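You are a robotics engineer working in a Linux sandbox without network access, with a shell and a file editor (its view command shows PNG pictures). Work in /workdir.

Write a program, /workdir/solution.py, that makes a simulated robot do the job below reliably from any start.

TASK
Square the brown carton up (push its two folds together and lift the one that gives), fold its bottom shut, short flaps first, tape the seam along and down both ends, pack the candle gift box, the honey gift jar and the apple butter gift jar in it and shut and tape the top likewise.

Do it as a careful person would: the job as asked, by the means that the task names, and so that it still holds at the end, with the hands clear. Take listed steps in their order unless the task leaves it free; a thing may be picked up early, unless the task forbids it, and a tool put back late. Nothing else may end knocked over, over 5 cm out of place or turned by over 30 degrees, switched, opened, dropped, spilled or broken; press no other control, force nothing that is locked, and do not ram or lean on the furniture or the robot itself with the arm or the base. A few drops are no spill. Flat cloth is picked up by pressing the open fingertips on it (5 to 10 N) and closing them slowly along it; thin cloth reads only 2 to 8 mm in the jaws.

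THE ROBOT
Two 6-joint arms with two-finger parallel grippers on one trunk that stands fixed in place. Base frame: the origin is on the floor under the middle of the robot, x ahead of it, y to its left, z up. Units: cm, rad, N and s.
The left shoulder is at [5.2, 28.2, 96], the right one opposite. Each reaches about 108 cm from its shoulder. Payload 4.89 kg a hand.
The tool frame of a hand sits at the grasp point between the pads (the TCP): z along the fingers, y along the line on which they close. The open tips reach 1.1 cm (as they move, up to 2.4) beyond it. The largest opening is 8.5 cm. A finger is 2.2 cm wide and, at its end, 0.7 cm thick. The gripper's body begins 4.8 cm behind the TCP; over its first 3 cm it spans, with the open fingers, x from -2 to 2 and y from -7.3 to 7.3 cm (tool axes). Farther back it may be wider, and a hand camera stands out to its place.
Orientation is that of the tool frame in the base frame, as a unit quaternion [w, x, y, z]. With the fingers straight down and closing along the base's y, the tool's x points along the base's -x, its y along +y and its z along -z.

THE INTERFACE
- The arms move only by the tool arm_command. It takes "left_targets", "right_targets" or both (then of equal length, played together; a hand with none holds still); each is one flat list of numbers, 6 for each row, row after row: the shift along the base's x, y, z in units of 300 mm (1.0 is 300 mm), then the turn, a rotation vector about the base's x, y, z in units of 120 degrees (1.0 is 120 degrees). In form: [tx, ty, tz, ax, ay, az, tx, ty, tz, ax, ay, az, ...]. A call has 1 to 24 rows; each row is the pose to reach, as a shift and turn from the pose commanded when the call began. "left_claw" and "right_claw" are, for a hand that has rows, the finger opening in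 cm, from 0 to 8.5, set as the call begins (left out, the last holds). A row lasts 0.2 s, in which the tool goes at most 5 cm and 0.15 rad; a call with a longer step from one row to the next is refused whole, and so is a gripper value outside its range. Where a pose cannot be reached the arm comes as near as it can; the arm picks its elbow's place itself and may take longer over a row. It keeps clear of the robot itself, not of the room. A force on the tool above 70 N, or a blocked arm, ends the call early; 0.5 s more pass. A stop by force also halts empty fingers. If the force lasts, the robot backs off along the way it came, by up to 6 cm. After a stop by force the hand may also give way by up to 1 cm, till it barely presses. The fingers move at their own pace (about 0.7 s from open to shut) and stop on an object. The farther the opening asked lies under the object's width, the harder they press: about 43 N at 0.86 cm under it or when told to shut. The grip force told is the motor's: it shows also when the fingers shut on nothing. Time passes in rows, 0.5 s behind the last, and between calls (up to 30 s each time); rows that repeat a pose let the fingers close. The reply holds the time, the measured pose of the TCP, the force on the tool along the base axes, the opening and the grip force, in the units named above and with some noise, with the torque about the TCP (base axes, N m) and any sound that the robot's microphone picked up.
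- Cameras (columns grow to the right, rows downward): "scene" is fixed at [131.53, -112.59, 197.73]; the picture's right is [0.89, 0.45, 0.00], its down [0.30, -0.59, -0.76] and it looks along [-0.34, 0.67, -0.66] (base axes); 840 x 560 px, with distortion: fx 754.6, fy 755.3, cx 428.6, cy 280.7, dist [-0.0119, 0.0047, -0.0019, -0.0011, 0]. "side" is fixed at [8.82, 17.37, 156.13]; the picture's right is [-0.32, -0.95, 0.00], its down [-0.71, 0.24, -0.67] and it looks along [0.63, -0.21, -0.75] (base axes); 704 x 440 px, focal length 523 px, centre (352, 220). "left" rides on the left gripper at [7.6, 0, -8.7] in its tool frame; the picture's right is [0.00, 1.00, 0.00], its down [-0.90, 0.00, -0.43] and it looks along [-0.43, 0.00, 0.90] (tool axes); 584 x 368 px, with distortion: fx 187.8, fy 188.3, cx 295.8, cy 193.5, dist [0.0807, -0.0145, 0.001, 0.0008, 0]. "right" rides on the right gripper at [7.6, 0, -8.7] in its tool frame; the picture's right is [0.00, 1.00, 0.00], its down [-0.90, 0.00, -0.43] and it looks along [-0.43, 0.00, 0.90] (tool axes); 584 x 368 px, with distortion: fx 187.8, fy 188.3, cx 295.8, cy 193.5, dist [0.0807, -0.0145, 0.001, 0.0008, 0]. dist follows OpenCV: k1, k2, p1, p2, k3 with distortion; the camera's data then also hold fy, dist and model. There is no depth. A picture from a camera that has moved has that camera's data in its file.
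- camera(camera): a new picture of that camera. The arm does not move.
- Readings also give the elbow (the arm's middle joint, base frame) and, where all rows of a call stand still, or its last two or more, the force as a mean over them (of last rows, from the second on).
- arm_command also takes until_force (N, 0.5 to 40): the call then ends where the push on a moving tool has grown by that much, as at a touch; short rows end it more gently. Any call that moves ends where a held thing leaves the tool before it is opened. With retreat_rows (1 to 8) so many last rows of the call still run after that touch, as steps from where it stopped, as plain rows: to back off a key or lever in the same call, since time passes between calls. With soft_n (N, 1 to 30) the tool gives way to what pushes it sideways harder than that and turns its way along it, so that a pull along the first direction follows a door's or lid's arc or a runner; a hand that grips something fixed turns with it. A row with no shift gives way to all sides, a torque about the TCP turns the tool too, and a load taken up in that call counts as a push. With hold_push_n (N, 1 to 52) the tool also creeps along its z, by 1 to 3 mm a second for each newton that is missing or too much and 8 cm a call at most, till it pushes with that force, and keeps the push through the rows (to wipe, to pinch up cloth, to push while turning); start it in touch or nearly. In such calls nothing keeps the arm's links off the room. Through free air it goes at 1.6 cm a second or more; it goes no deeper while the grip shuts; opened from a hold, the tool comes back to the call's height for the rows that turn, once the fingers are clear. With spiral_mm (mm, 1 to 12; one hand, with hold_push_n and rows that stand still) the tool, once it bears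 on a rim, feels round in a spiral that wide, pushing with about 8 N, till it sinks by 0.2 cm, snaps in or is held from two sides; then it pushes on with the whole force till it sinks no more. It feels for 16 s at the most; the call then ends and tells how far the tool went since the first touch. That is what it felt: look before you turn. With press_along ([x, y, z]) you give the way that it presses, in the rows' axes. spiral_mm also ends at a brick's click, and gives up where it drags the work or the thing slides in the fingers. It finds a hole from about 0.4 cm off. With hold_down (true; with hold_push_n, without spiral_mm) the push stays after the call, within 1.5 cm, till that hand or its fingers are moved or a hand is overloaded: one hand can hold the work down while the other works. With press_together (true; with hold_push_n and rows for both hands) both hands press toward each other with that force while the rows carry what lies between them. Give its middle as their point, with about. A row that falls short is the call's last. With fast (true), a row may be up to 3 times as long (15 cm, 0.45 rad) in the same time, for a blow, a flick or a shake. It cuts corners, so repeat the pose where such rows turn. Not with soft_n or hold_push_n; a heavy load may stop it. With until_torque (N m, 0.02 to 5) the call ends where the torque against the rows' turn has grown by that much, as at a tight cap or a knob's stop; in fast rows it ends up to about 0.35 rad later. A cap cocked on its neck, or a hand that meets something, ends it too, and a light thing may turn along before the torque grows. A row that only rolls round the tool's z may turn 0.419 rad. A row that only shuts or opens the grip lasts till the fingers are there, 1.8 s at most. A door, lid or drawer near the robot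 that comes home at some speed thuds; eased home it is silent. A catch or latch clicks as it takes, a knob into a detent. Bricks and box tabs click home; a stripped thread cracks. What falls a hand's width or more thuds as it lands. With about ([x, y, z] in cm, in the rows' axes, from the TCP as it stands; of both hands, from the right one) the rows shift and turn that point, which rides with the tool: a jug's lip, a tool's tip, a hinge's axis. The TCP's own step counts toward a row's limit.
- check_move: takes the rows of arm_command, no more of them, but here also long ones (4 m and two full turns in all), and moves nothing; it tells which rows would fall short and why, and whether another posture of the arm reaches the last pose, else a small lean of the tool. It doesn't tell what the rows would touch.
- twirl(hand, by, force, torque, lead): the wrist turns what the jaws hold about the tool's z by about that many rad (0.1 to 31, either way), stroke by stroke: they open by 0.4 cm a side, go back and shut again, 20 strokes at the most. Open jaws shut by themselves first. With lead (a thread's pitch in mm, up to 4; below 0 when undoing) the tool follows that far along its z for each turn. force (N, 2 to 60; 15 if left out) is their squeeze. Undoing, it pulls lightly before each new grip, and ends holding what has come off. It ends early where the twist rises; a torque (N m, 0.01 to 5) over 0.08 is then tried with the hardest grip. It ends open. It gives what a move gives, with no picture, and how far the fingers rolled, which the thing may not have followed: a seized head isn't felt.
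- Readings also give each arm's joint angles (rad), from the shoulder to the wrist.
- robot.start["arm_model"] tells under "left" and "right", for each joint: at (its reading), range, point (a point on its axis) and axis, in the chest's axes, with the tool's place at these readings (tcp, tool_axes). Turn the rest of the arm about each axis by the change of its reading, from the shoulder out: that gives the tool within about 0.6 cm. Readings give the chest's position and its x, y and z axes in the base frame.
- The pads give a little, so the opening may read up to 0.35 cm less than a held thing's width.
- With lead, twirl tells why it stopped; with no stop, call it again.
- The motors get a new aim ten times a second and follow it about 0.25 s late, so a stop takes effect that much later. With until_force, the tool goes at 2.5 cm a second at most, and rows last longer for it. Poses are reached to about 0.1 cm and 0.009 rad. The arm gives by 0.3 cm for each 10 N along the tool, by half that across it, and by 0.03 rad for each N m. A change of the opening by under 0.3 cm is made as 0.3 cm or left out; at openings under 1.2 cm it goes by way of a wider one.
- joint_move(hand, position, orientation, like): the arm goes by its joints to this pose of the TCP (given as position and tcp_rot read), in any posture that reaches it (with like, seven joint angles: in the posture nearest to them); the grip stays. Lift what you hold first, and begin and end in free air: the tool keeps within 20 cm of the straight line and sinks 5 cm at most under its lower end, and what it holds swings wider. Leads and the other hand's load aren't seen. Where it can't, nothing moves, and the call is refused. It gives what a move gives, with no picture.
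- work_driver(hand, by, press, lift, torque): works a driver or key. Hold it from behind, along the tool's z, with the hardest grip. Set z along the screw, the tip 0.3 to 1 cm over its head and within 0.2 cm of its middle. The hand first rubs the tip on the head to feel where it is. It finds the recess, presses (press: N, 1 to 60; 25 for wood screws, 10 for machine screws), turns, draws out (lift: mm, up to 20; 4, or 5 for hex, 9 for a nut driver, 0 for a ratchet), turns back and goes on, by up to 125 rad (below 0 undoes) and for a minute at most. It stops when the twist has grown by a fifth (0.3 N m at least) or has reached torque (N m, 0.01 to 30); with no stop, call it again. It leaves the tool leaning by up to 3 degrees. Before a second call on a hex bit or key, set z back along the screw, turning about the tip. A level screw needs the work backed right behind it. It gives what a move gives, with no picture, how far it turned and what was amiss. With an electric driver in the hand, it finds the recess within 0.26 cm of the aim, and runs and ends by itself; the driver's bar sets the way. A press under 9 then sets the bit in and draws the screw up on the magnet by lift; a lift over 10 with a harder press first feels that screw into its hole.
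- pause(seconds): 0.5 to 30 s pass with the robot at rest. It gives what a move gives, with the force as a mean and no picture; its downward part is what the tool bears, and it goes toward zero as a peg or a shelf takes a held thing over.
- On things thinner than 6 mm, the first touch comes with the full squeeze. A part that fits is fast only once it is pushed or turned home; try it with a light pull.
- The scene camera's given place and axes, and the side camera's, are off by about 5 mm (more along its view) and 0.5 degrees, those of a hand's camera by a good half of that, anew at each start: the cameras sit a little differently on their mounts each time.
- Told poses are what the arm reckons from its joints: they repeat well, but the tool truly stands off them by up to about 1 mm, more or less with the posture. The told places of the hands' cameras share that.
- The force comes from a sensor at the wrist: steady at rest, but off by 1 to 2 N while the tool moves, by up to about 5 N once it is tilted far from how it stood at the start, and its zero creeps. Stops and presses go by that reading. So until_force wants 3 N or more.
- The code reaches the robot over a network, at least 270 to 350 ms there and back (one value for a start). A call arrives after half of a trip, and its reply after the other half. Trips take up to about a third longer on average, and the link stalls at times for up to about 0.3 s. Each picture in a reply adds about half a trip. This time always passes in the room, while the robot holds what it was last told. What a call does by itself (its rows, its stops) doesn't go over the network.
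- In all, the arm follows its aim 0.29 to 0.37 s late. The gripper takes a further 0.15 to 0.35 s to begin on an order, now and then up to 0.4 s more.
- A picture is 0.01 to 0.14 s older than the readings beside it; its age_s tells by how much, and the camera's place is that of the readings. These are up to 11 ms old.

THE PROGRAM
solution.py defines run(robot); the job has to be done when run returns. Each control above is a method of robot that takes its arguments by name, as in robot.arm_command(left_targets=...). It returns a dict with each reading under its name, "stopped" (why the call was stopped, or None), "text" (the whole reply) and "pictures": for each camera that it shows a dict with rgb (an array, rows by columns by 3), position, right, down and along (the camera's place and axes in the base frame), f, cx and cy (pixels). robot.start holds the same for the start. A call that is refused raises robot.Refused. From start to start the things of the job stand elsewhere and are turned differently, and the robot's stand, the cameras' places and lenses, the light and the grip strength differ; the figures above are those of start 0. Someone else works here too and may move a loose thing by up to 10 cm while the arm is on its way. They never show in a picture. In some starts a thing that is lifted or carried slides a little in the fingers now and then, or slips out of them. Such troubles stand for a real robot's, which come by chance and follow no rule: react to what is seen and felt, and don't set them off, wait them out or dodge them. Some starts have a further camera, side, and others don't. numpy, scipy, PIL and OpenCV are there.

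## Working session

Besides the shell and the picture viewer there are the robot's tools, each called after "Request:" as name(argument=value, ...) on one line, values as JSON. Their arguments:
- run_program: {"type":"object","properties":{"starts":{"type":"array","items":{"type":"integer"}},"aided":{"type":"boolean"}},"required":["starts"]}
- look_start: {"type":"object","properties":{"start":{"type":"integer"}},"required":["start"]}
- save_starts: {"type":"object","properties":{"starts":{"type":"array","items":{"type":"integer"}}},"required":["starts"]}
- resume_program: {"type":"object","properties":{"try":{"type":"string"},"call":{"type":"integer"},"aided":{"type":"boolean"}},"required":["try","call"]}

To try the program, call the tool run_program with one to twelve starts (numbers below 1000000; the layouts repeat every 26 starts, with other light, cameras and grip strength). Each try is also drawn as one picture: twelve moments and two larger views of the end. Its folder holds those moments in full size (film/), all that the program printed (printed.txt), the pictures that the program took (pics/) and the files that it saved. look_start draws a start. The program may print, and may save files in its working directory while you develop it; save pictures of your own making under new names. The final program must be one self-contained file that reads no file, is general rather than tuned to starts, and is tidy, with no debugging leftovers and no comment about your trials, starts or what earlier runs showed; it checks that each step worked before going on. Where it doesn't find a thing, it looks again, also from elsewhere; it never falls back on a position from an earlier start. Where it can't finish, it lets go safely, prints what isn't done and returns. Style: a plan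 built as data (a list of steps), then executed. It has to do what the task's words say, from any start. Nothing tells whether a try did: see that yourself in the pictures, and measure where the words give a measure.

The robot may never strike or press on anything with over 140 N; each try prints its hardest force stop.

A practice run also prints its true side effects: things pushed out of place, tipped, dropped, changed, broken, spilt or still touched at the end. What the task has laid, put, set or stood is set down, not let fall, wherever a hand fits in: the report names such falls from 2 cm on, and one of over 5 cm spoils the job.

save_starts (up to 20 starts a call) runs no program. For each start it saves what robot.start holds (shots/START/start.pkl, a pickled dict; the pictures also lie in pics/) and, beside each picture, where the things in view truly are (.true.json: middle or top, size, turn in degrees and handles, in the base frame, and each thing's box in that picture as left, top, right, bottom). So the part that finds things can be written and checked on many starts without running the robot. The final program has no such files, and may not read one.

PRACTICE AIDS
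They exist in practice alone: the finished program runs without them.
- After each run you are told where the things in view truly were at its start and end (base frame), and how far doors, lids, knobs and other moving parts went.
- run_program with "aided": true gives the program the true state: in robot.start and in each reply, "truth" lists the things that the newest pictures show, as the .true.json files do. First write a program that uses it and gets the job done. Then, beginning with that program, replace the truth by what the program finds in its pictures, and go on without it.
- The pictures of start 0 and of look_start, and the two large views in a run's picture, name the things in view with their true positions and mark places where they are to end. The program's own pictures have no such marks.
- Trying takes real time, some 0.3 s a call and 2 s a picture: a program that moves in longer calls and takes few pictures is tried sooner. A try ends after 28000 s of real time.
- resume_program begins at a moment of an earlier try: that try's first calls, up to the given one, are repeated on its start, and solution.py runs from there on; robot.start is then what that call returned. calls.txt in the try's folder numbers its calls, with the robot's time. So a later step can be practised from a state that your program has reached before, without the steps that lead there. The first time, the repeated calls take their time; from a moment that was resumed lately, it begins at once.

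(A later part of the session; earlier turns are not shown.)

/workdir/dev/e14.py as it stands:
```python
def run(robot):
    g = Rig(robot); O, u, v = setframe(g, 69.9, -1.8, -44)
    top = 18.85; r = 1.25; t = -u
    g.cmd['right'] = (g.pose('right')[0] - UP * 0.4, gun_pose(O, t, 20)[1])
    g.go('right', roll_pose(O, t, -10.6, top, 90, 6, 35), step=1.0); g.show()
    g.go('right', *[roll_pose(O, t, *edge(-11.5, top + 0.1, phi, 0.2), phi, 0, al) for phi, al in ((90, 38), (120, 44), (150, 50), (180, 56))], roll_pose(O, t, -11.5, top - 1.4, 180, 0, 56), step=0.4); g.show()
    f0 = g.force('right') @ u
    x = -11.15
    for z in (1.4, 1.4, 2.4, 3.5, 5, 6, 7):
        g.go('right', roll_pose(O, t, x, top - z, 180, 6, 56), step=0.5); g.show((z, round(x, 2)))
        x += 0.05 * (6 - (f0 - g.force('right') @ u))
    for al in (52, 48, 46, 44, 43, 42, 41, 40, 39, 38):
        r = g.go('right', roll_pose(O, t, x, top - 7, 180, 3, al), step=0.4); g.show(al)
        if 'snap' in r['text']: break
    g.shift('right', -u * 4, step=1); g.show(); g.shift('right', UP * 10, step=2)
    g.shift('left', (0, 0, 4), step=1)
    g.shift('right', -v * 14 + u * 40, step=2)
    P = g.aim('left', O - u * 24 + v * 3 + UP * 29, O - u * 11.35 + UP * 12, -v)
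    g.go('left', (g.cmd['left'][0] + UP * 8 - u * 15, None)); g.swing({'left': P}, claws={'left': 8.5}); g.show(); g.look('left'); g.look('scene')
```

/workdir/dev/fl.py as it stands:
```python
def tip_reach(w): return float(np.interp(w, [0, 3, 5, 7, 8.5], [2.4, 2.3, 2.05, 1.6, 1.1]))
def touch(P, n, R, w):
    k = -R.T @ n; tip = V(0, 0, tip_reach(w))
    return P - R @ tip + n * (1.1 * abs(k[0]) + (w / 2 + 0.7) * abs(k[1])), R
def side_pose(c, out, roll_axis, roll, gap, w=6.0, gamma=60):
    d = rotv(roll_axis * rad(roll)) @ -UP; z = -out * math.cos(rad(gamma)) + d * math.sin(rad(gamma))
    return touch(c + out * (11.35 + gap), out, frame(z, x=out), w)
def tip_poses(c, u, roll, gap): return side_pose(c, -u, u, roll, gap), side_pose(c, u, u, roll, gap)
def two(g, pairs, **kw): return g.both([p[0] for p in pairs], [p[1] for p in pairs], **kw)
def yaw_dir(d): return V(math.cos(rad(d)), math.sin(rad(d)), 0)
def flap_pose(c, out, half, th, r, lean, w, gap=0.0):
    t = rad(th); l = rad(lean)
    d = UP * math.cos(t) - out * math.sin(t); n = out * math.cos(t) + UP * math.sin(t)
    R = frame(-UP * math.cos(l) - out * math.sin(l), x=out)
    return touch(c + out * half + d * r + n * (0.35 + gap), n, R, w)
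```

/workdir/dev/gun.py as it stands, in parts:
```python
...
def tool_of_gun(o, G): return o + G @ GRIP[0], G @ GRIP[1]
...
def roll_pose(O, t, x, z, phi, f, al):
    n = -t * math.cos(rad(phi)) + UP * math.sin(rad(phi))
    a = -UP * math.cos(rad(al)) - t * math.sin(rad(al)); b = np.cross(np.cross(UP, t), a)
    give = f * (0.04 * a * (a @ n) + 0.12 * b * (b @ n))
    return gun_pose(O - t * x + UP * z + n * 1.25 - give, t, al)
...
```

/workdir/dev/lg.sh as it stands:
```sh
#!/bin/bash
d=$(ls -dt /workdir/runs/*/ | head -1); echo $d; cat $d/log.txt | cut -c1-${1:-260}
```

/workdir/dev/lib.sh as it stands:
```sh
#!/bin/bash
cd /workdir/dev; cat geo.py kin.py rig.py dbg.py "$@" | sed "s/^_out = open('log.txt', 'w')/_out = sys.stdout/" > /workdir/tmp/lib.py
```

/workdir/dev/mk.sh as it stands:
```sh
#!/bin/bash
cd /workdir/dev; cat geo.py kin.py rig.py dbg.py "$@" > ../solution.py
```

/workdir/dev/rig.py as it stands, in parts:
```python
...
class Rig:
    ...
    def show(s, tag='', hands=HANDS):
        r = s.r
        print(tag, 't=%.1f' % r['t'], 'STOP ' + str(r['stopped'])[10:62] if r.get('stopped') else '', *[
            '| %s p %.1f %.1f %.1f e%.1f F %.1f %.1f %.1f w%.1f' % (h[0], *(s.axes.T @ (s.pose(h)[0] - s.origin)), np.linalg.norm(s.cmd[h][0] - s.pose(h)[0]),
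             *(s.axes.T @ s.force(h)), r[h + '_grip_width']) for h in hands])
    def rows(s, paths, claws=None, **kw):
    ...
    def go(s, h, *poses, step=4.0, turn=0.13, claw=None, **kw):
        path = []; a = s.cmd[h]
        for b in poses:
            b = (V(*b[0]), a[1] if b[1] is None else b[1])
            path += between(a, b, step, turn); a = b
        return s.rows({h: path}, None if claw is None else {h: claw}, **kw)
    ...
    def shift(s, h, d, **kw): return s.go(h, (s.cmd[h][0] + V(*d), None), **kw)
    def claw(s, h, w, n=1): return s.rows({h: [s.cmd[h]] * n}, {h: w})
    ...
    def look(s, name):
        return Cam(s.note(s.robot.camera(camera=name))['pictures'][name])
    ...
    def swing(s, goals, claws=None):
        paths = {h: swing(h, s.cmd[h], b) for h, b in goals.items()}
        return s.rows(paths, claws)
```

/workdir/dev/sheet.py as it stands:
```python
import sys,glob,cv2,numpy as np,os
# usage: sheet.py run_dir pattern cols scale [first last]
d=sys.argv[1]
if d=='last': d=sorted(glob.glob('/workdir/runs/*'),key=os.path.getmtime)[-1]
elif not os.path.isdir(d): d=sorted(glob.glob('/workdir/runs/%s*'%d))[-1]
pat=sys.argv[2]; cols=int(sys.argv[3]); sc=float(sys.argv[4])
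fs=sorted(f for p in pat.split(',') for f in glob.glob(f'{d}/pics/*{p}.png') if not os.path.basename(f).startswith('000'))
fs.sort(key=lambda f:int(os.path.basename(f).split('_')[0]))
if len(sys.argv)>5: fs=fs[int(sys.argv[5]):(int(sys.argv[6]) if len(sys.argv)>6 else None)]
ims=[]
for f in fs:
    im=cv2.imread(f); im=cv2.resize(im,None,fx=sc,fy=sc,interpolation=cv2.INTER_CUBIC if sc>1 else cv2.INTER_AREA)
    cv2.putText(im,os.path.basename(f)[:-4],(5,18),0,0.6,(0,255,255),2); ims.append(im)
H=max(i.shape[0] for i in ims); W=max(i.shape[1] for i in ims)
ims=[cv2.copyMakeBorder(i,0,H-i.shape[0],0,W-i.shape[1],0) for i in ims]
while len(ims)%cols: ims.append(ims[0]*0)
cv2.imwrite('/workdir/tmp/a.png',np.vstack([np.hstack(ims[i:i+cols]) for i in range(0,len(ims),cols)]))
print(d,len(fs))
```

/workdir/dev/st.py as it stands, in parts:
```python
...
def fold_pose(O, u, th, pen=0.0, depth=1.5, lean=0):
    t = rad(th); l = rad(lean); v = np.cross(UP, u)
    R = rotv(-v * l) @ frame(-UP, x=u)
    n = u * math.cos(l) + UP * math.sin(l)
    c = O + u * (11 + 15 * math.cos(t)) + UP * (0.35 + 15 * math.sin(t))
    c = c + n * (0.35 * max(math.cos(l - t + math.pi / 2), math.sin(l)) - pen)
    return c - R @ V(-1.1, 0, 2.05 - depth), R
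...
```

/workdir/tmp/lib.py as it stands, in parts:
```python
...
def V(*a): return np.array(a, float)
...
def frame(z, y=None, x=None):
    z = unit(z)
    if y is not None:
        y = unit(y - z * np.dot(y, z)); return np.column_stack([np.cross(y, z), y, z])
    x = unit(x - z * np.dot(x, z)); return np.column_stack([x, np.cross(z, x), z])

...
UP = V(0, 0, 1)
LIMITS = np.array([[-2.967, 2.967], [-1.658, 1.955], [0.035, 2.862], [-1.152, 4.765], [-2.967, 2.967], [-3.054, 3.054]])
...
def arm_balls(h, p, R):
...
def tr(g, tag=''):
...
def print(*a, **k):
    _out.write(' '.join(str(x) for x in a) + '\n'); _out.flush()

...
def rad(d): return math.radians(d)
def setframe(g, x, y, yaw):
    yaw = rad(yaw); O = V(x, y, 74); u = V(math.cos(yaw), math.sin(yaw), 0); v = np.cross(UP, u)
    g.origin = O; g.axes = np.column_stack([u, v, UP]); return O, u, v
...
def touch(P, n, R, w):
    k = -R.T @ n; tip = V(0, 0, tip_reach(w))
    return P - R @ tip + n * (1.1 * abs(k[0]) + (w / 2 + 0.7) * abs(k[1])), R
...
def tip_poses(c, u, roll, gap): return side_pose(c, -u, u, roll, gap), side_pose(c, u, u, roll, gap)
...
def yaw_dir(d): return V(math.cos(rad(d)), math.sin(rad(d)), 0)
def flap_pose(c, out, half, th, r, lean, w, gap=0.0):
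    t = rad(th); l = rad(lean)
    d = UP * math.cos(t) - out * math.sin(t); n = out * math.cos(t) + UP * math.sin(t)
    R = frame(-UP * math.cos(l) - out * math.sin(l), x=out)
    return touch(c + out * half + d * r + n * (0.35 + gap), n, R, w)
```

View /workdir/tmp/a.png

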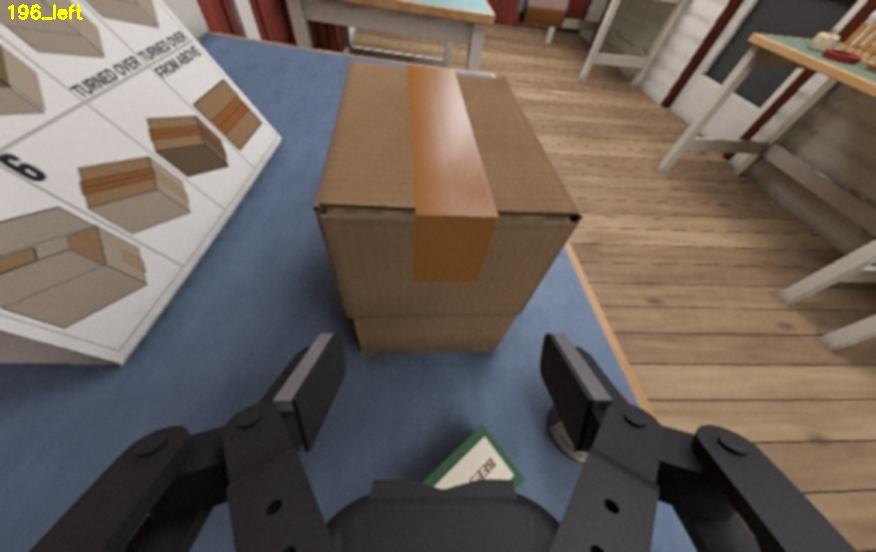

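```bash
cd /workdir/dev; sed -i 's/for z in (1.4, 1.4, 2.4, 3.5, 5, 6, 7)/for z in (1.4, 1.4, 2.4, 3.5, 5, 6)/; s/x, top - 7, 180, 3, al/x, top - 6, 180, 3, al/' e14.py; ./mk.sh st.py gun.py fl.py e14.py
```

```text
(no output)
```

Request:
resume_program(try="028_start18", call=121)

```text
start 18: the program ran to its end; ended at 396 s after 23 calls; force stops 0; side effects: gift gun is still touched; picture: runs/039_start18/film.png
truly, at the start (base frame, cm): brown carton middle [72.0, -9.8, 74.2], turned -39.0 degrees; candle gift box middle [52.3, 15.0, 75.6], turned 80.0 degrees; brown carton inside top [68.8, -13.6, 81.8], turned -39.0 degrees; honey gift jar middle [37.5, 8.6, 77.0], turned 74.0 degrees; apple butter gift jar middle [46.7, 2.0, 77.0], turned -151.0 degrees; brown carton left bottom flap middle [63.6, -14.5, 74.8], turned to 0.0 degrees (shut 90.0, open 0.0); brown carton front bottom flap middle [66.0, -17.0, 74.2], turned to 0.0 degrees (shut 90.0, open 0.0); brown carton left top flap middle [75.0, -0.6, 74.8], turned to 0.0 degrees (shut 90.0, open 0.0); brown carton back bottom flap middle [77.6, -26.5, 75.1], turned to 0.0 degrees (shut 90.0, open 0.0); brown carton front top flap middle [77.9, -2.5, 74.2], turned to 0.0 degrees (shut 90.0, open 0.0); brown carton left wall middle [69.3, -7.5, 74.8], turned to 2.0 degrees (shut 90.0, open 0.0); brown carton right bottom flap middle [80.6, -28.5, 74.4], turned to -0.0 degrees (shut 90.0, open 0.0); leaflet middle [102.3, 16.4, 87.3], turned -49.0 degrees
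truly, at the end (base frame, cm): brown carton middle [64.6, -7.3, 87.1], turned -44.0 degrees; candle gift box middle [52.3, 15.0, 75.6], turned 80.0 degrees; brown carton inside top [69.9, -1.8, 92.1], turned -44.0 degrees; honey gift jar middle [37.5, 8.6, 77.0], turned 74.0 degrees; apple butter gift jar middle [46.7, 2.0, 77.0], turned -151.0 degrees; red tape gun middle [73.3, -24.3, 110.7], turned -44.0 degrees; brown carton left wall middle [61.9, 6.0, 87.1], turned to 89.9 degrees (shut 90.0, open 0.0); brown carton left bottom flap middle [64.6, 3.4, 92.3], turned to 90.0 degrees (shut 90.0, open 0.0); brown carton left top flap middle [61.9, 6.0, 78.2], turned to -0.0 degrees (shut 90.0, open 0.0); brown carton back bottom flap middle [72.6, 1.0, 92.7], turned to 90.3 degrees (shut 90.0, open 0.0); brown carton front bottom flap middle [67.2, -4.5, 92.7], turned to 90.2 degrees (shut 90.0, open 0.0); brown carton back wall middle [75.3, 3.8, 87.1], turned to 90.1 degrees (shut 90.0, open 0.0); brown carton back top flap middle [75.2, 3.7, 77.8], turned to 1.4 degrees (shut 90.0, open 0.0); brown carton front top flap middle [64.6, -7.2, 77.8], turned to 0.7 degrees (shut 90.0, open 0.0); brown carton right bottom flap middle [75.2, -6.9, 92.3], turned to 90.0 degrees (shut 90.0, open 0.0); brown carton right wall middle [78.0, -9.5, 87.1], turned to 89.9 degrees (shut 90.0, open 0.0)
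truly, parts that move: brown carton left bottom flap turns from 90 (shut) to 0 (open) degrees: 0 at the start, 0 to 90 on the way, 90 at the end; brown carton front bottom flap turns from 90 (shut) to 0 (open) degrees: 0 at the start, 0 to 90.3 on the way, 90.2 at the end; brown carton left top flap turns from 90 (shut) to 0 (open) degrees: 0 at the start, 0 to 0 on the way, -0 at the end; brown carton back bottom flap turns from 90 (shut) to 0 (open) degrees: 0 at the start, 0 to 90.3 on the way, 90.3 at the end; brown carton front top flap turns from 90 (shut) to 0 (open) degrees: 0 at the start, 0 to 1.2 on the way, 0.7 at the end; brown carton left wall turns from 90 (shut) to 0 (open) degrees: 2 at the start, 2 to 89.9 on the way, 89.9 at the end; brown carton right bottom flap turns from 90 (shut) to 0 (open) degrees: -0 at the start, -0 to 90 on the way, 90 at the end; brown carton right wall turns from 90 (shut) to 0 (open) degrees: 89.9 at the start, 89.9 to 89.9 on the way, 89.9 at the end
```

```bash
cd /workdir; dev/lg.sh 170 | tail -18; python3 dev/sheet.py last left 1 1.2
```

```text
   !! ['heard: rip']
(1.4, -11.15) t=355.4  | l p -5.3 7.5 20.8 e0.0 F -1.0 1.4 13.8 w0.0 | r p -26.7 -0.4 31.5 e0.2 F -3.1 -1.4 -3.9 w2.2
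(1.4, np.float64(-11.1)) t=356.6  | l p -5.3 7.5 20.8 e0.0 F -0.3 1.4 13.7 w0.0 | r p -26.7 -0.3 31.6 e0.2 F -4.3 -1.5 -3.3 w2.2
   !! ['heard: rip']
(2.4, np.float64(-11.12)) t=358.1  | l p -5.3 7.5 20.8 e0.0 F -0.3 1.4 13.5 w0.0 | r p -26.7 -0.4 30.7 e0.2 F -4.1 -1.6 -2.9 w2.2
(3.5, np.float64(-11.12)) t=359.7  | l p -5.3 7.5 20.8 e0.0 F -0.1 1.4 13.4 w0.0 | r p -26.7 -0.3 29.5 e0.2 F -3.3 -1.9 -2.9 w2.2
   !! ['heard: rip']
(5, np.float64(-11.08)) t=361.4  | l p -5.3 7.5 20.8 e0.0 F 0.1 1.3 13.6 w0.0 | r p -26.7 -0.4 28.0 e0.2 F -3.8 -1.4 -2.6 w2.2
(6, np.float64(-11.07)) t=363.1  | l p -5.3 7.5 20.8 e0.0 F 0.2 1.4 13.6 w0.0 | r p -26.7 -0.4 27.0 e0.2 F -4.1 -1.3 -3.0 w2.2
52 t=364.9  | l p -5.3 7.5 20.8 e0.0 F -0.2 1.6 13.8 w0.0 | r p -25.8 -0.3 27.9 e0.2 F -1.7 -2.2 -4.3 w2.2
48 t=366.6  | l p -5.3 7.5 20.8 e0.0 F -0.3 1.4 13.7 w0.0 | r p -24.6 -0.3 28.8 e0.1 F -1.4 -1.8 -4.4 w2.2
46 t=368.0  | l p -5.3 7.5 20.8 e0.0 F -0.1 1.6 13.8 w0.0 | r p -24.1 -0.4 29.2 e0.2 F -2.2 -0.7 -4.2 w2.2
44 t=369.4  | l p -5.3 7.5 20.8 e0.0 F -0.2 1.6 13.8 w0.0 | r p -23.5 -0.4 29.6 e0.1 F -2.0 -0.8 -4.0 w2.2
   !! ['heard: snap']
43 t=370.6  | l p -5.3 7.5 20.8 e0.0 F -0.2 1.6 13.6 w0.0 | r p -23.2 -0.3 29.7 e0.2 F -2.0 -1.4 -4.4 w2.2
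 t=372.4  | l p -5.3 7.5 20.8 e0.0 F 0.1 1.5 13.7 w0.0 | r p -27.0 -0.3 29.8 e0.1 F 1.8 -1.0 -4.0 w2.2
   !! ['left hand out of reach, approached as far as the arm can: row 5 (row 5: joint 6 at its end (1 is at the shoulder); short by 2.1 cm and 0.017 rad)']
 t=394.5  | l p -19.9 1.4 18.3 e0.0 F 1.4 1.1 -2.8 w8.5 | r p 12.9 -14.3 39.7 e0.1 F 1.6 -1.1 -4.1 w2.2
/workdir/runs/039_start18 1
```

View /workdir/tmp/a.png

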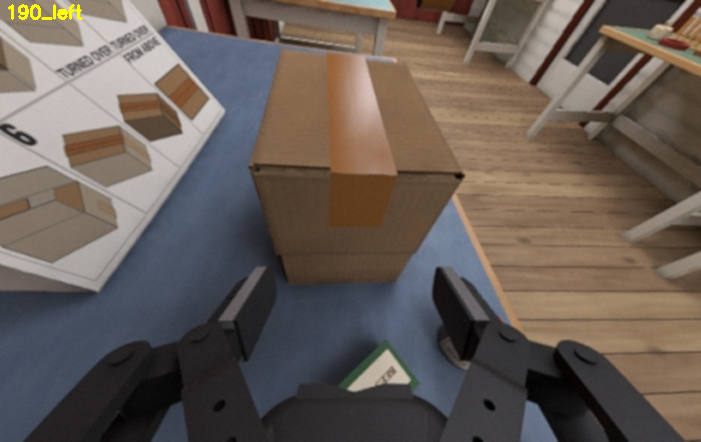

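```bash
cd /workdir/dev
cat ortho_all.py; python3 - <<'EOF'
import json,glob
for n in range(26):
    T={}
    for f in glob.glob(f'/workdir/shots/{n}/pics/*.true.json'):
        d=json.load(open(f))
        for t in (d['things'] if isinstance(d,dict) else d): T[t['name']]=t
    g=lambda k:('(%.0f,%.0f) %4.0f'%(*T[k]['centre'][:2],T[k]['yaw']) if k in T else '-')
    import pickle
    s=pickle.load(open(f'/workdir/shots/{n}/start.pkl','rb'))
    print(n,'C',g('brown carton'),'| H',g('honey gift jar')[:-5],'A',g('apple butter gift jar')[:-5],'B',g('candle gift box'),'| G',g('red tape gun'),'L',g('leaflet'),'| cam',[round(x) for x in s['pictures']['scene']['position']],[round(x) for x in s['pictures']['side']['position']] if 'side' in s['pictures'] else '-', sorted(set(k for k in T if 'carton' not in k and 'gift' not in k and k not in('leaflet','red tape gun'))))
EOF
```

```text
from geo import *
import pickle
ims=[]
for s in range(26):
    d=pickle.load(open(f'../shots/{s}/start.pkl','rb'))
    outs=[Cam(d['pictures'][c]).ortho(0,150,-110,70,74,0.6) for c in ('scene','side')]
    a,b=outs
    m=(b.sum(2)==0)
    o=b.copy(); o[m]=a[m]
    o=o[:,:,::-1].copy()
    for y in (42,-42):
        cv2.circle(o,(int(6/.6),int((70-y)/.6)),4,(0,255,0),-1)
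        cv2.circle(o,(int(6/.6),int((70-y)/.6)),int(90/.6),(0,255,0),1)
    cv2.putText(o,str(s),(10,25),0,0.8,(0,255,255),2)
    ims.append(o)
ims+= [ims[0]*0]*2
cv2.imwrite('../tmp/a.png',np.vstack([np.hstack(ims[i:i+7]) for i in range(0,28,7)]))
0 C (77,-5)  -45 | H (59,-0) A (46,17) B (64,23)   66 | G - L - | cam [132, -113, 198] [9, 17, 156] []
1 C (83,-16)  -55 | H (53,-12) A (56,10) B (78,7)    0 | G - L - | cam [18, 4, 163] [103, -82, 149] []
2 C (80,-14)  -35 | H (56,-13) A (65,0) B (69,11)  137 | G - L - | cam [105, -96, 182] [144, -44, 141] []
3 C - | H (62,-10) A (47,0) B (68,12) -175 | G - L - | cam [-3, 11, 191] [101, -68, 164] []
4 C (38,-50)  -88 | H (48,-29) A (35,-28) B (46,-13) -161 | G - L - | cam [-1, -108, 150] [-32, -158, 196] []
5 C (74,-10)  -44 | H (70,32) A (50,12) B (67,16) -161 | G - L - | cam [7, 2, 146] [118, -57, 143] []
6 C (79,-7)   62 | H (61,7) A (53,15) B (60,24)   75 | G - L - | cam [96, -56, 164] [27, 24, 164] []
7 C (82,-18)  -38 | H (55,9) A (66,2) B (78,9)   51 | G - L - | cam [0, -1, 139] [110, -118, 218] []
8 C (77,-12)  -45 | H (52,-13) A (50,2) B (56,15)   95 | G - L - | cam [6, -4, 162] [84, -70, 162] []
9 C (71,-8)  -29 | H (64,13) A (54,17) B (86,10) -159 | G - L - | cam [94, -78, 137] [112, -140, 175] []
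10 C - | H (75,9) A (52,3) B (67,5)  -43 | G - L - | cam [100, -78, 138] [16, -7, 156] []
11 C (77,-12)  -37 | H (64,27) A (50,-5) B (60,10)  -35 | G - L - | cam [89, -76, 146] [106, -133, 192] []
12 C (80,-21)  -45 | H (65,3) A (44,-3) B (57,-9)   62 | G - L - | cam [109, -83, 143] [127, -117, 213] []
13 C (36,-55)  -90 | H (47,-32) A (39,-28) B (60,-21)  -92 | G - L (87,-64)  -82 | cam [25, -110, 162] [-42, -155, 194] []
14 C (75,-15)   32 | H (38,12) A (60,-4) B (68,14)  100 | G - L - | cam [-10, 10, 146] [82, -84, 146] []
15 C (77,5)  -40 | H (52,2) A (51,13) B (62,19)   27 | G - L - | cam [118, -92, 178] [142, -26, 155] []
16 C (73,-11)   16 | H (51,-3) A (44,4) B (65,15)   74 | G - L - | cam [91, -83, 146] [160, -61, 166] []
17 C (77,-8)  -56 | H (44,8) A (64,10) B (54,16)  -88 | G - L - | cam [100, -62, 162] [78, -118, 218] []
18 C (72,-10)  -39 | H (38,9) A (47,2) B (52,15)   80 | G - L (102,16)  -49 | cam [93, -94, 181] [131, -12, 156] []
19 C (74,-11)   -8 | H (62,6) A (50,13) B (66,27)  -51 | G - L (96,20)  -44 | cam [3, 0, 145] [96, -99, 166] []
20 C (77,-19)  -45 | H (76,5) A (64,-1) B (65,12)  151 | G - L - | cam [15, 0, 157] [104, -65, 157] []
21 C (75,-8)  -32 | H (64,24) A (52,9) B (46,1)  -67 | G - L - | cam [112, -82, 177] [13, -8, 152] []
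22 C (80,-14)  -50 | H (61,4) A (51,5) B (68,12)  -73 | G - L - | cam [118, -95, 172] [87, -173, 231] []
23 C (73,-7)  -49 | H (60,10) A (39,20) B (45,9)   90 | G - L (93,19)  -45 | cam [-9, 18, 139] [94, -58, 154] []
24 C (79,-6)  -57 | H (65,6) A (52,14) B (67,26)  -64 | G - L - | cam [110, -53, 158] [18, 15, 158] []
25 C (82,-14)  -56 | H (63,-3) A (66,7) B (82,16)  -37 | G - L - | cam [103, -76, 140] [9, -3, 140] []
```

```bash
cd /workdir/dev; python3 ortho_all.py; cat gunlist.py | head -30; ls ../shots/0/pics
```

```text
from geo import *
import pickle
out={}
for s in range(26):
    d=pickle.load(open(f'../shots/{s}/start.pkl','rb'))
    best=None
    for cn in ('scene','side','right'):
        c=Cam(d['pictures'][cn]); res=0.25
        o=c.ortho(20,150,-110,-15,78.8,res)
        hsv=cv2.cvtColor(o,cv2.COLOR_RGB2HSV).astype(int)
        m=(((hsv[...,0]<6)|(hsv[...,0]>172))&(hsv[...,1]>140)&(hsv[...,2]>80)).astype(np.uint8)
        m=cv2.morphologyEx(m,cv2.MORPH_OPEN,np.ones((3,3)))
        n,lab,st,ce=cv2.connectedComponentsWithStats(m)
        disc=[];bar=[]
        for i in range(1,n):
            A=st[i,4]*res*res
            pts=np.argwhere(lab==i)[:,::-1]*res*V(1,-1)+V(20,-15)
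            ev,evec=np.linalg.eigh(np.cov(pts.T)); L,W=np.sqrt(ev[1]*12),np.sqrt(ev[0]*12)
            if 33<A<55 and L<7.5 and W>5.5: disc.append(pts.mean(0))
            if 10<L<17 and W<6: bar.append((pts.mean(0),evec[:,1]))
        for dc in disc:
            for bc,ax in bar:
                if 10<np.linalg.norm(dc-bc)<16:
                    ax=ax*np.sign(ax@(dc-bc)); b=V(-ax[1],ax[0])
                    best=best or (cn,dc-12.7*ax-2.9*b,math.degrees(math.atan2(ax[1],ax[0])))
            if s not in out: out[s]=dc
    if best: print(s,best[0],np.round(best[1],1),round(best[2]),'dist',round(np.linalg.norm(best[1]-V(6,-42)),1))
    else: print(s,'disc only',out.get(s))
000_left.json
000_left.png
000_left.true.json
000_right.json
000_right.png
000_right.true.json
000_scene.json
000_scene.png
000_scene.true.json
000_side.json
000_side.png
000_side.true.json
```

View /workdir/tmp/a.png

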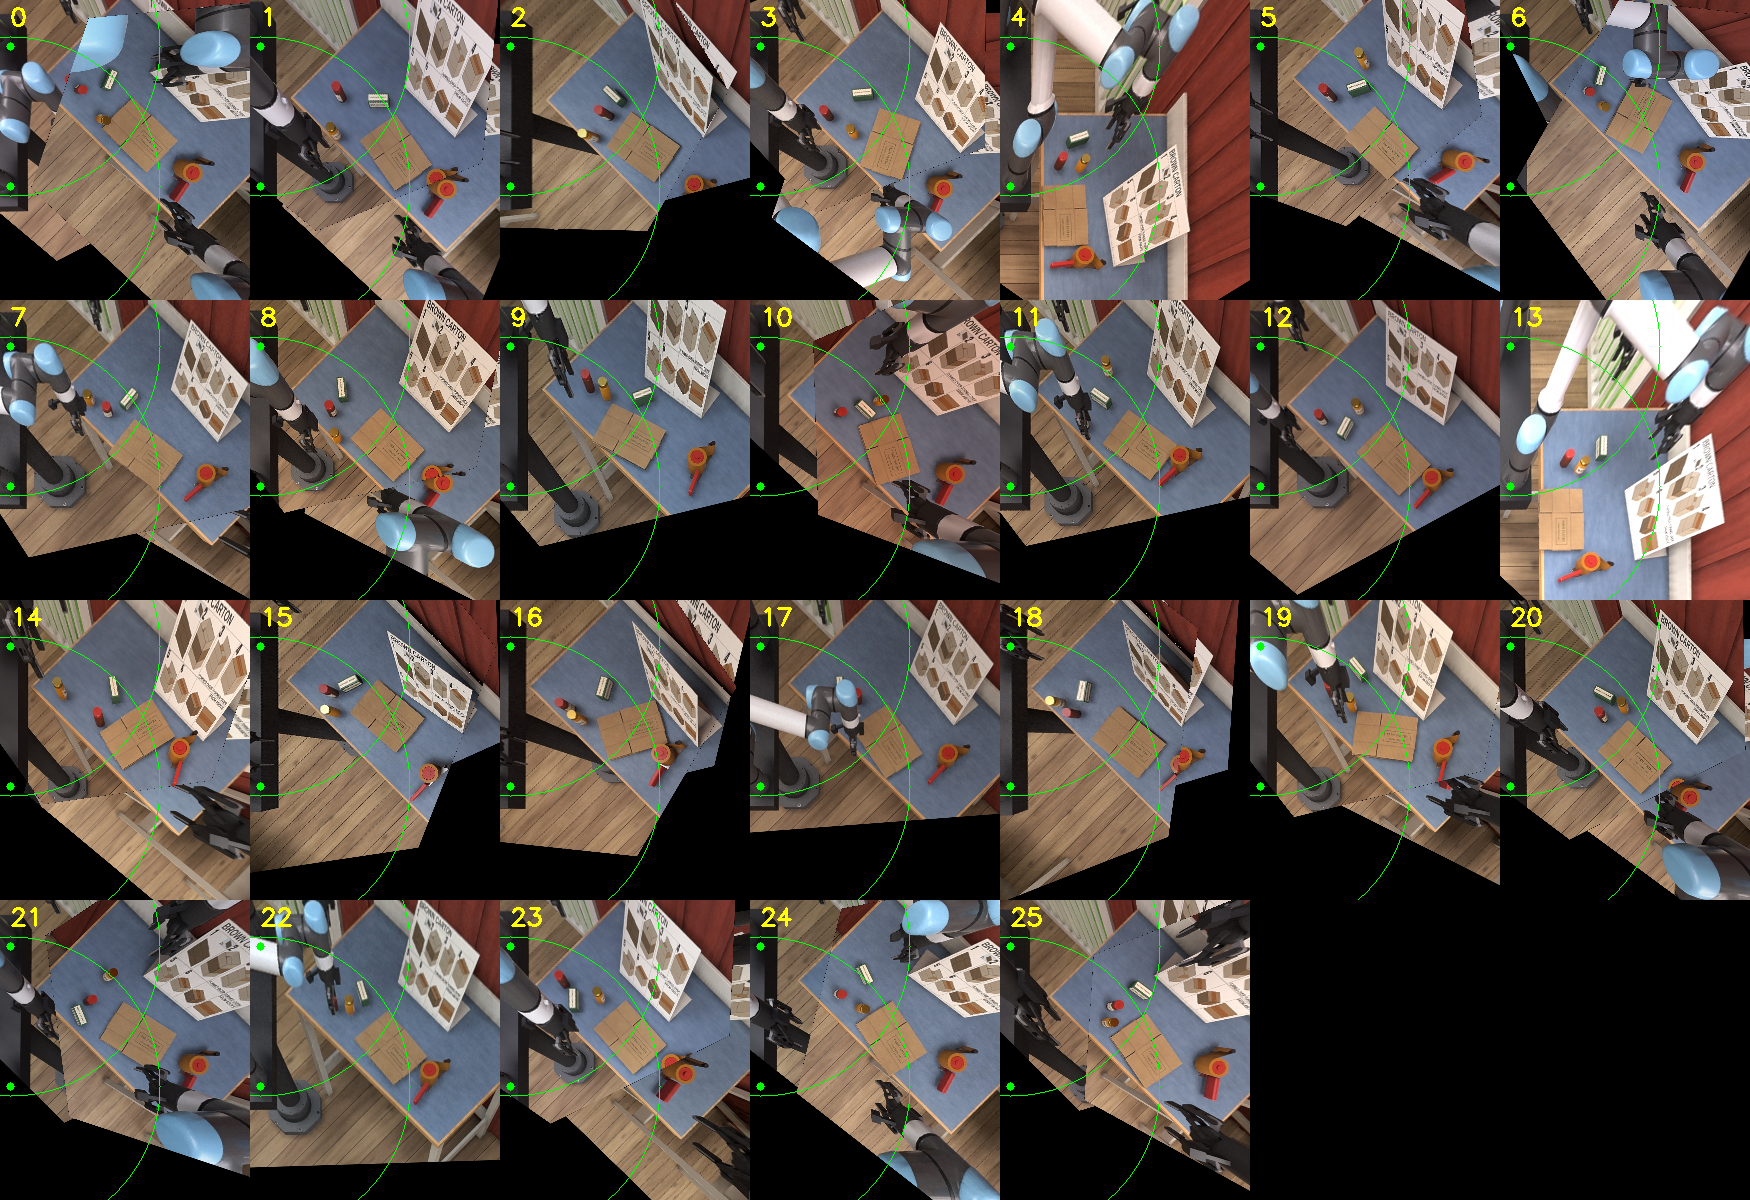

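```bash
cd /workdir/dev; python3 gunlist.py | tr '\n' ';'; ./lib.sh st.py gun.py fl.py; cat > /workdir/tmp/x1.py <<'EOF'
from lib import *
def marg(L,R):
    B={};m={}
    for h,x in (('left',L),('right',R)):
        if x is None: continue
        r=arm_balls(h,*x)
        if r is None: return {'reach':-99}
        B[h],q,re=r
        m['reach']=min(m.get('reach',99),re)
        m['joint']=min(m.get('joint',99),20*np.minimum(q-LIMITS[:,0],LIMITS[:,1]-q)[[0,1,3,4,5]].min(),20*(LIMITS[2,1]-q[2]),20*(abs(math.sin(q[4]))-0.15))
        m['low']=min(m.get('low',99),(B[h][:-4,2]-B[h][:-4,3]).min()-74)
    if len(B)==2:
        a,b=B['left'],B['right']; m['gap']=(np.linalg.norm(a[:,None,:3]-b[None,:,:3],axis=2)-a[:,None,3]-b[None,:,3]).min()-4
    return m
def phases(O,u):
    v=np.cross(UP,u); t=-u; P={}
    P['sq']=[((O-u*13+UP*2,frame(-UP,x=-u)),(O+u*29+UP*2,frame(-UP,x=u))),((O-u*13+UP*2,frame(-UP,x=-u)),fold_pose(O,u,105,0,1.6,45))]
    for name,r0 in (('tip45',45),('tip60',60)):
        P[name]=[tip_poses(O+UP*z,u,r,2) for z,r in ((7.85,r0),(13,r0-90),(6.3,r0-90))]
    for top in (18.85,12.2):
        c=O+UP*(top-0.4); k='B' if top>15 else 'T'
        P['short'+k]=[(flap_pose(c,-u,11,th,5,22,3,g),flap_pose(c,u,11,th,5,22,3,g)) for th,g in ((0,3),(140,0))]
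        P['long'+k]=[(flap_pose(c,v,7.5,th,5,25,6,g),flap_pose(c,-v,7.5,th,5,25,6,g)) for th,g in ((0,3),(90,0))]
        R=frame(-UP*math.cos(rad(25))+u*math.sin(rad(25)),x=-u); H=touch(c-u*3,UP,R,3.8)
        R=frame(-UP-v*math.tan(rad(55))+u*math.tan(rad(50)),x=v); Pn=touch(c+v*5.8-u*4,UP,R,0)
        P['far'+k]=[(H,roll_pose(O,t,14,top-6,0,0,0)),(H,roll_pose(O,t,3,top,90,0,0))]
        P['near'+k]=[(Pn,roll_pose(O,t,-11,top-1,180,0,56)),(Pn,roll_pose(O,t,-13,top-6,180,0,56)),(Pn,roll_pose(O,t,-4,top,90,0,20))]
    return P
if __name__=='__main__':
  for x,y,yaw in ((70,-2,-44),(66,-6,-45),(72,-10,-45),(66,-6,-55),(66,-6,-35),(62,0,-45),(72,-12,-35),(72,-12,-60),(50,-25,-45),(48,-20,-60),(50,-22,-30)):
    out=[]
    for k,ps in phases(V(x,y,74),yaw_dir(yaw)).items():
        ms=[(val,key) for L,R in ps for key,val in marg(L,R).items()]
        val,key=min(ms); out.append('%s %.0f%s'%(k,val,key[0]))
    print((x,y,yaw),' '.join(out))
EOF
cd /workdir/tmp; python3 x1.py
```

```text
0 scene [101.9 -41.7] 56 dist 95.9;1 scene [106.8 -52.5] 51 dist 101.3;2 disc only [115.67223065 -42.75720789];3 disc only [110.9296748  -40.82317073];4 side [ 35.2 -90.1] 7 dist 56.2;5 scene [110.4 -33.1] 26 dist 104.8;6 side [110.4 -37.2] 68 dist 104.5;7 scene [115.4 -45.9] 33 dist 109.5;8 disc only [109.67884036 -37.61031627];9 side [116.3 -42.3] 71 dist 110.3;10 side [112.7 -45.1] 59 dist 106.7;11 scene [ 98.7 -37.8] 42 dist 92.8;12 side [103.3 -50.5] 50 dist 97.7;13 side [ 39.8 -96.9] 23 dist 64.5;14 side [105.2 -35.9] 74 dist 99.4;15 disc only [108.77013109 -32.99157303];16 scene [ 96. -36.] 59 dist 90.2;17 side [111.1 -36.2] 48 dist 105.2;18 scene [101.4 -37.5] 43 dist 95.5;19 side [114.2 -35.8] 75 dist 108.3;20 disc only [108.06380597 -45.44552239];21 disc only [111.80546995 -28.29776579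];22 side [102.4 -48.2] 57 dist 96.6;23 scene [ 96.4 -42. ] 51 dist 90.4;24 side [114.4 -37.5] 61 dist 108.5;25 disc only [121.2673454  -28.29751131];(70, -2, -44) sq -6g tip45 -13r tip60 -7r shortB 2r longB 3g farB 6g nearB 0g shortT 4r longT 3g farT 6g nearT 1g
(66, -6, -45) sq -6g tip45 -7r tip60 -2r shortB 7r longB 3g farB 6g nearB 2g shortT 9r longT 3g farT 6g nearT 3g
(72, -10, -45) sq -7g tip45 -12r tip60 -7r shortB 2r longB -2r farB 6g nearB 5g shortT 4r longT 0r farT 6g nearT 6g
(66, -6, -55) sq -6g tip45 -4r tip60 1r shortB 11g longB 1r farB 6g nearB -4g shortT 11g longT 3g farT 6g nearT -3g
(66, -6, -35) sq -7g tip45 -10r tip60 -5r shortB 3r longB 3g farB 6g nearB 7j shortT 5r longT 3g farT 6g nearT 7j
(62, 0, -45) sq -6g tip45 -5r tip60 -0r shortB 9r longB 3g farB 6g nearB -3g shortT 11g longT 3g farT 6g nearT -2g
(72, -12, -35) sq -8g tip45 -14r tip60 -9r shortB -1r longB 1r farB 6g nearB 7j shortT 1r longT 3g farT 6g nearT 7j
(72, -12, -60) sq -6g tip45 -7r tip60 -2r shortB 8r longB -8r farB 6g nearB -4g shortT 10r longT -6r farT 6g nearT -3g
(50, -25, -45) sq -7g tip45 1j tip60 6j shortB 9j longB 3g farB 6g nearB 8j shortT 9j longT 3g farT 6g nearT 7j
(48, -20, -60) sq -6g tip45 2j tip60 -0j shortB 11g longB 3g farB 6g nearB 2g shortT 11g longT 3g farT 6g nearT 3g
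(50, -22, -30) sq -9g tip45 4j tip60 6j shortB 6j longB 3g farB 6g nearB 3j shortT 6j longT 3g farT 6g nearT 3j
```

```bash
cd /workdir/dev; tail -3 ../runs/039_start18/calls.txt; cat > e16.py <<'EOF'
def pivot_poses(c, u, rl, rr, gap): return side_pose(c, -u, u, rl, gap), side_pose(c, u, u, rr, gap, w=0)
def run(robot):
    g = Rig(robot); O, u, v = setframe(g, 69.9, -1.8, -44)
    g.shift('left', (0, 0, 12))
    a = yaw_dir(43); G = np.column_stack([a, np.cross(UP, a), UP]); p, R = tool_of_gun(V(101.8, -37.9, 76.9), G)
    g.go('right', (V(88, -35, 112), None), step=2); g.rows({'right': swing('right', g.cmd['right'], (p + UP * 14, R), 2, 0.1)})
    g.go('right', (p + UP * 2, R), step=2); g.go('right', (p - UP * 1, R), step=0.4, until_force=4); g.show()
    g.claw('right', 6, 3); g.shift('right', -R[:, 2] * 4 + UP * 6); g.go('right', (V(88, -22, 104), None))
    def turn(h0, h1, ext0, ext1, sg):
        c0 = O + UP * h0; c1 = O + UP * h1
        A = pivot_poses(c0 + UP * 8, u, 45 * sg, 22 + 22 * sg, 5)
        g.swing({'left': A[0], 'right': A[1]}, claws={'left': 6, 'right': 0}); g.show()
        two(g, [pivot_poses(c0, u, 45 * sg, 22 + 22 * sg, 2)]); g.look('left'); g.look('right')
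        two(g, [pivot_poses(c0, u, 45 * sg, 22 + 22 * sg, -0.35)], step=0.4); g.show(); tr(g)
        P = []
        for k in np.linspace(0, 1, 13):
            a = rad(90 * k); c = O + UP * (ext0 * math.cos(a) + ext1 * math.sin(a) + 1.5)
            P.append(pivot_poses(c, u, (45 - 90 * k) * sg, 22 + (22 - 44 * k) * sg, -0.35))
        two(g, P, step=1.5); g.show(); g.look('scene'); tr(g)
        two(g, [pivot_poses(c1, u, -45 * sg, 22 - 22 * sg, -0.35)], step=0.4); g.show()
        two(g, [pivot_poses(c1, u, -45 * sg, 22 - 22 * sg, 0.5), pivot_poses(c1, u, -45 * sg, 22 - 22 * sg, 3)], step=0.6); g.look('scene'); tr(g)
        two(g, [pivot_poses(c1 + UP * 8, u, -45 * sg, 22 - 22 * sg, 5)])
        print([(t['name'][13:], t['centre'], t['yaw'], t.get('tilt')) for t in g.r['truth'] if 'wall' in t['name'] or 'inside' in t['name']])
    turn(13.05, 7.85, 13.05, 7.85, 1)
    turn(7.85, 6.3, 7.85, 6.3, 1)
    g.look('scene'); g.look('left'); g.look('right'); print(g.r['truth'])
EOF
./mk.sh st.py gun.py fl.py e16.py
```

```text
142 394.5 s arm_command
143 394.8 s camera
144 395.4 s camera
```

Request:
resume_program(try="039_start18", call=142, aided=true)

```text
start 18: the program crashed; ended at 449 s after 22 calls; force stops 0; side effects: none; picture: runs/040_start18/film.png
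truly, at the start (base frame, cm): brown carton middle [72.0, -9.8, 74.2], turned -39.0 degrees; candle gift box middle [52.3, 15.0, 75.6], turned 80.0 degrees; brown carton inside top [68.8, -13.6, 81.8], turned -39.0 degrees; honey gift jar middle [37.5, 8.6, 77.0], turned 74.0 degrees; apple butter gift jar middle [46.7, 2.0, 77.0], turned -151.0 degrees; brown carton left bottom flap middle [63.6, -14.5, 74.8], turned to 0.0 degrees (shut 90.0, open 0.0); brown carton front bottom flap middle [66.0, -17.0, 74.2], turned to 0.0 degrees (shut 90.0, open 0.0); brown carton left top flap middle [75.0, -0.6, 74.8], turned to 0.0 degrees (shut 90.0, open 0.0); brown carton back bottom flap middle [77.6, -26.5, 75.1], turned to 0.0 degrees (shut 90.0, open 0.0); brown carton front top flap middle [77.9, -2.5, 74.2], turned to 0.0 degrees (shut 90.0, open 0.0); brown carton left wall middle [69.3, -7.5, 74.8], turned to 2.0 degrees (shut 90.0, open 0.0); brown carton right bottom flap middle [80.6, -28.5, 74.4], turned to -0.0 degrees (shut 90.0, open 0.0); leaflet middle [102.3, 16.4, 87.3], turned -49.0 degrees
truly, at the end (base frame, cm): brown carton middle [69.8, -1.9, 89.5], turned -45.0 degrees; candle gift box middle [52.3, 15.0, 75.6], turned 80.0 degrees; honey gift jar middle [37.5, 8.6, 77.0], turned 74.0 degrees; apple butter gift jar middle [46.7, 2.0, 77.0], turned -151.0 degrees; brown carton left wall middle [61.8, 6.0, 81.8], turned to 89.9 degrees (shut 90.0, open 0.0); brown carton right wall middle [77.7, -9.7, 81.8], turned to 89.9 degrees (shut 90.0, open 0.0); brown carton left top flap middle [55.5, -0.4, 81.8], turned to -0.0 degrees (shut 90.0, open 0.0); brown carton right top flap middle [71.4, -16.1, 81.9], turned to -0.0 degrees (shut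 90.0, open 0.0); brown carton right bottom flap middle [78.6, -3.4, 81.9], turned to 90.0 degrees (shut 90.0, open 0.0); brown carton front bottom flap middle [73.7, 2.1, 85.7], turned to 90.2 degrees (shut 90.0, open 0.0); brown carton front top flap middle [63.2, -8.5, 89.5], turned to 0.6 degrees (shut 90.0, open 0.0); brown carton back bottom flap middle [73.7, 2.1, 78.0], turned to 90.3 degrees (shut 90.0, open 0.0); brown carton back wall middle [69.8, -1.9, 74.2], turned to 90.1 degrees (shut 90.0, open 0.0); brown carton back top flap middle [63.1, -8.5, 74.3], turned to 1.3 degrees (shut 90.0, open 0.0); red tape gun middle [107.5, -30.3, 76.9], turned 43.0 degrees; leaflet middle [102.3, 16.4, 87.3], turned -49.0 degrees
truly, parts that move: brown carton left bottom flap turns from 90 (shut) to 0 (open) degrees: 0 at the start, 0 to 90 on the way, 90 at the end; brown carton front bottom flap turns from 90 (shut) to 0 (open) degrees: 0 at the start, 0 to 90.3 on the way, 90.2 at the end; brown carton left top flap turns from 90 (shut) to 0 (open) degrees: 0 at the start, 0 to 0 on the way, -0 at the end; brown carton back bottom flap turns from 90 (shut) to 0 (open) degrees: 0 at the start, 0 to 90.3 on the way, 90.3 at the end; brown carton front top flap turns from 90 (shut) to 0 (open) degrees: 0 at the start, 0 to 1.2 on the way, 0.6 at the end; brown carton left wall turns from 90 (shut) to 0 (open) degrees: 2 at the start, 2 to 89.9 on the way, 89.9 at the end; brown carton right bottom flap turns from 90 (shut) to 0 (open) degrees: -0 at the start, -0 to 90 on the way, 90 at the end; brown carton right wall turns from 90 (shut) to 0 (open) degrees: 89.9 at the start, 89.9 to 89.9 on the way, 89.9 at the end
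Traceback (most recent call last):
  File "solution.py", line 328, in run
    turn(13.05, 7.85, 13.05, 7.85, 1)
    ~~~~^^^^^^^^^^^^^^^^^^^^^^^^^^^^^
  File "solution.py", line 327, in turn
    print([(t['name'][13:], t['centre'], t['yaw'], t.get('tilt')) for t in g.r['truth'] if 'wall' in t['name'] or 'inside' in t['name']])
                                         ~^^^^^^^
KeyError: 'yaw'
```

```bash
cd /workdir; dev/lg.sh 330; python3 dev/sheet.py last scene,left,right 3 0.7
```

```text
/workdir/runs/040_start18/
 t=413.8 STOP  row 8 (right hand): the force on the tool changed b | l p -19.9 1.4 30.3 e0.1 F 1.9 0.7 -2.7 w8.5 | r p 48.2 -0.3 3.3 e0.0 F 1.5 -0.4 -2.0 w2.2
 t=430.0  | l p -18.2 -1.2 22.2 e0.1 F 2.1 0.7 0.0 w6.0 | r p 18.5 -1.4 22.6 e0.0 F 2.4 1.0 -0.1 w0.0
 t=434.6  | l p -13.1 -1.1 14.2 e0.3 F -10.8 0.7 -0.1 w6.0 | r p 13.6 -1.5 14.7 e0.5 F 13.7 0.8 -0.3 w0.0
   T  wall 89.9 bot 90 90 90 90 top -0 -0 1 1 c [64.6, -7.3, 87.2] -44.0 90 
 t=441.6  | l p -13.1 1.1 10.4 e0.3 F -10.5 -0.2 -2.2 w6.1 | r p 13.6 -0.0 11.5 e0.4 F 11.9 1.9 -1.5 w0.0
   T  wall 89.9 bot 90 90 90 90 top -0 -0 1 1 c [69.8, -2.0, 91.0] -45.0 179 
 t=443.9  | l p -13.1 1.1 9.1 e0.2 F -11.3 1.2 1.4 w6.1 | r p 13.6 -0.0 10.1 e0.5 F 12.8 1.8 -1.1 w0.0
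   T  wall 89.9 bot 90? 90 90 90 top -0 -0 1 1 c [69.8, -1.9, 89.5] -45.0 180 
/workdir/runs/040_start18 4
```

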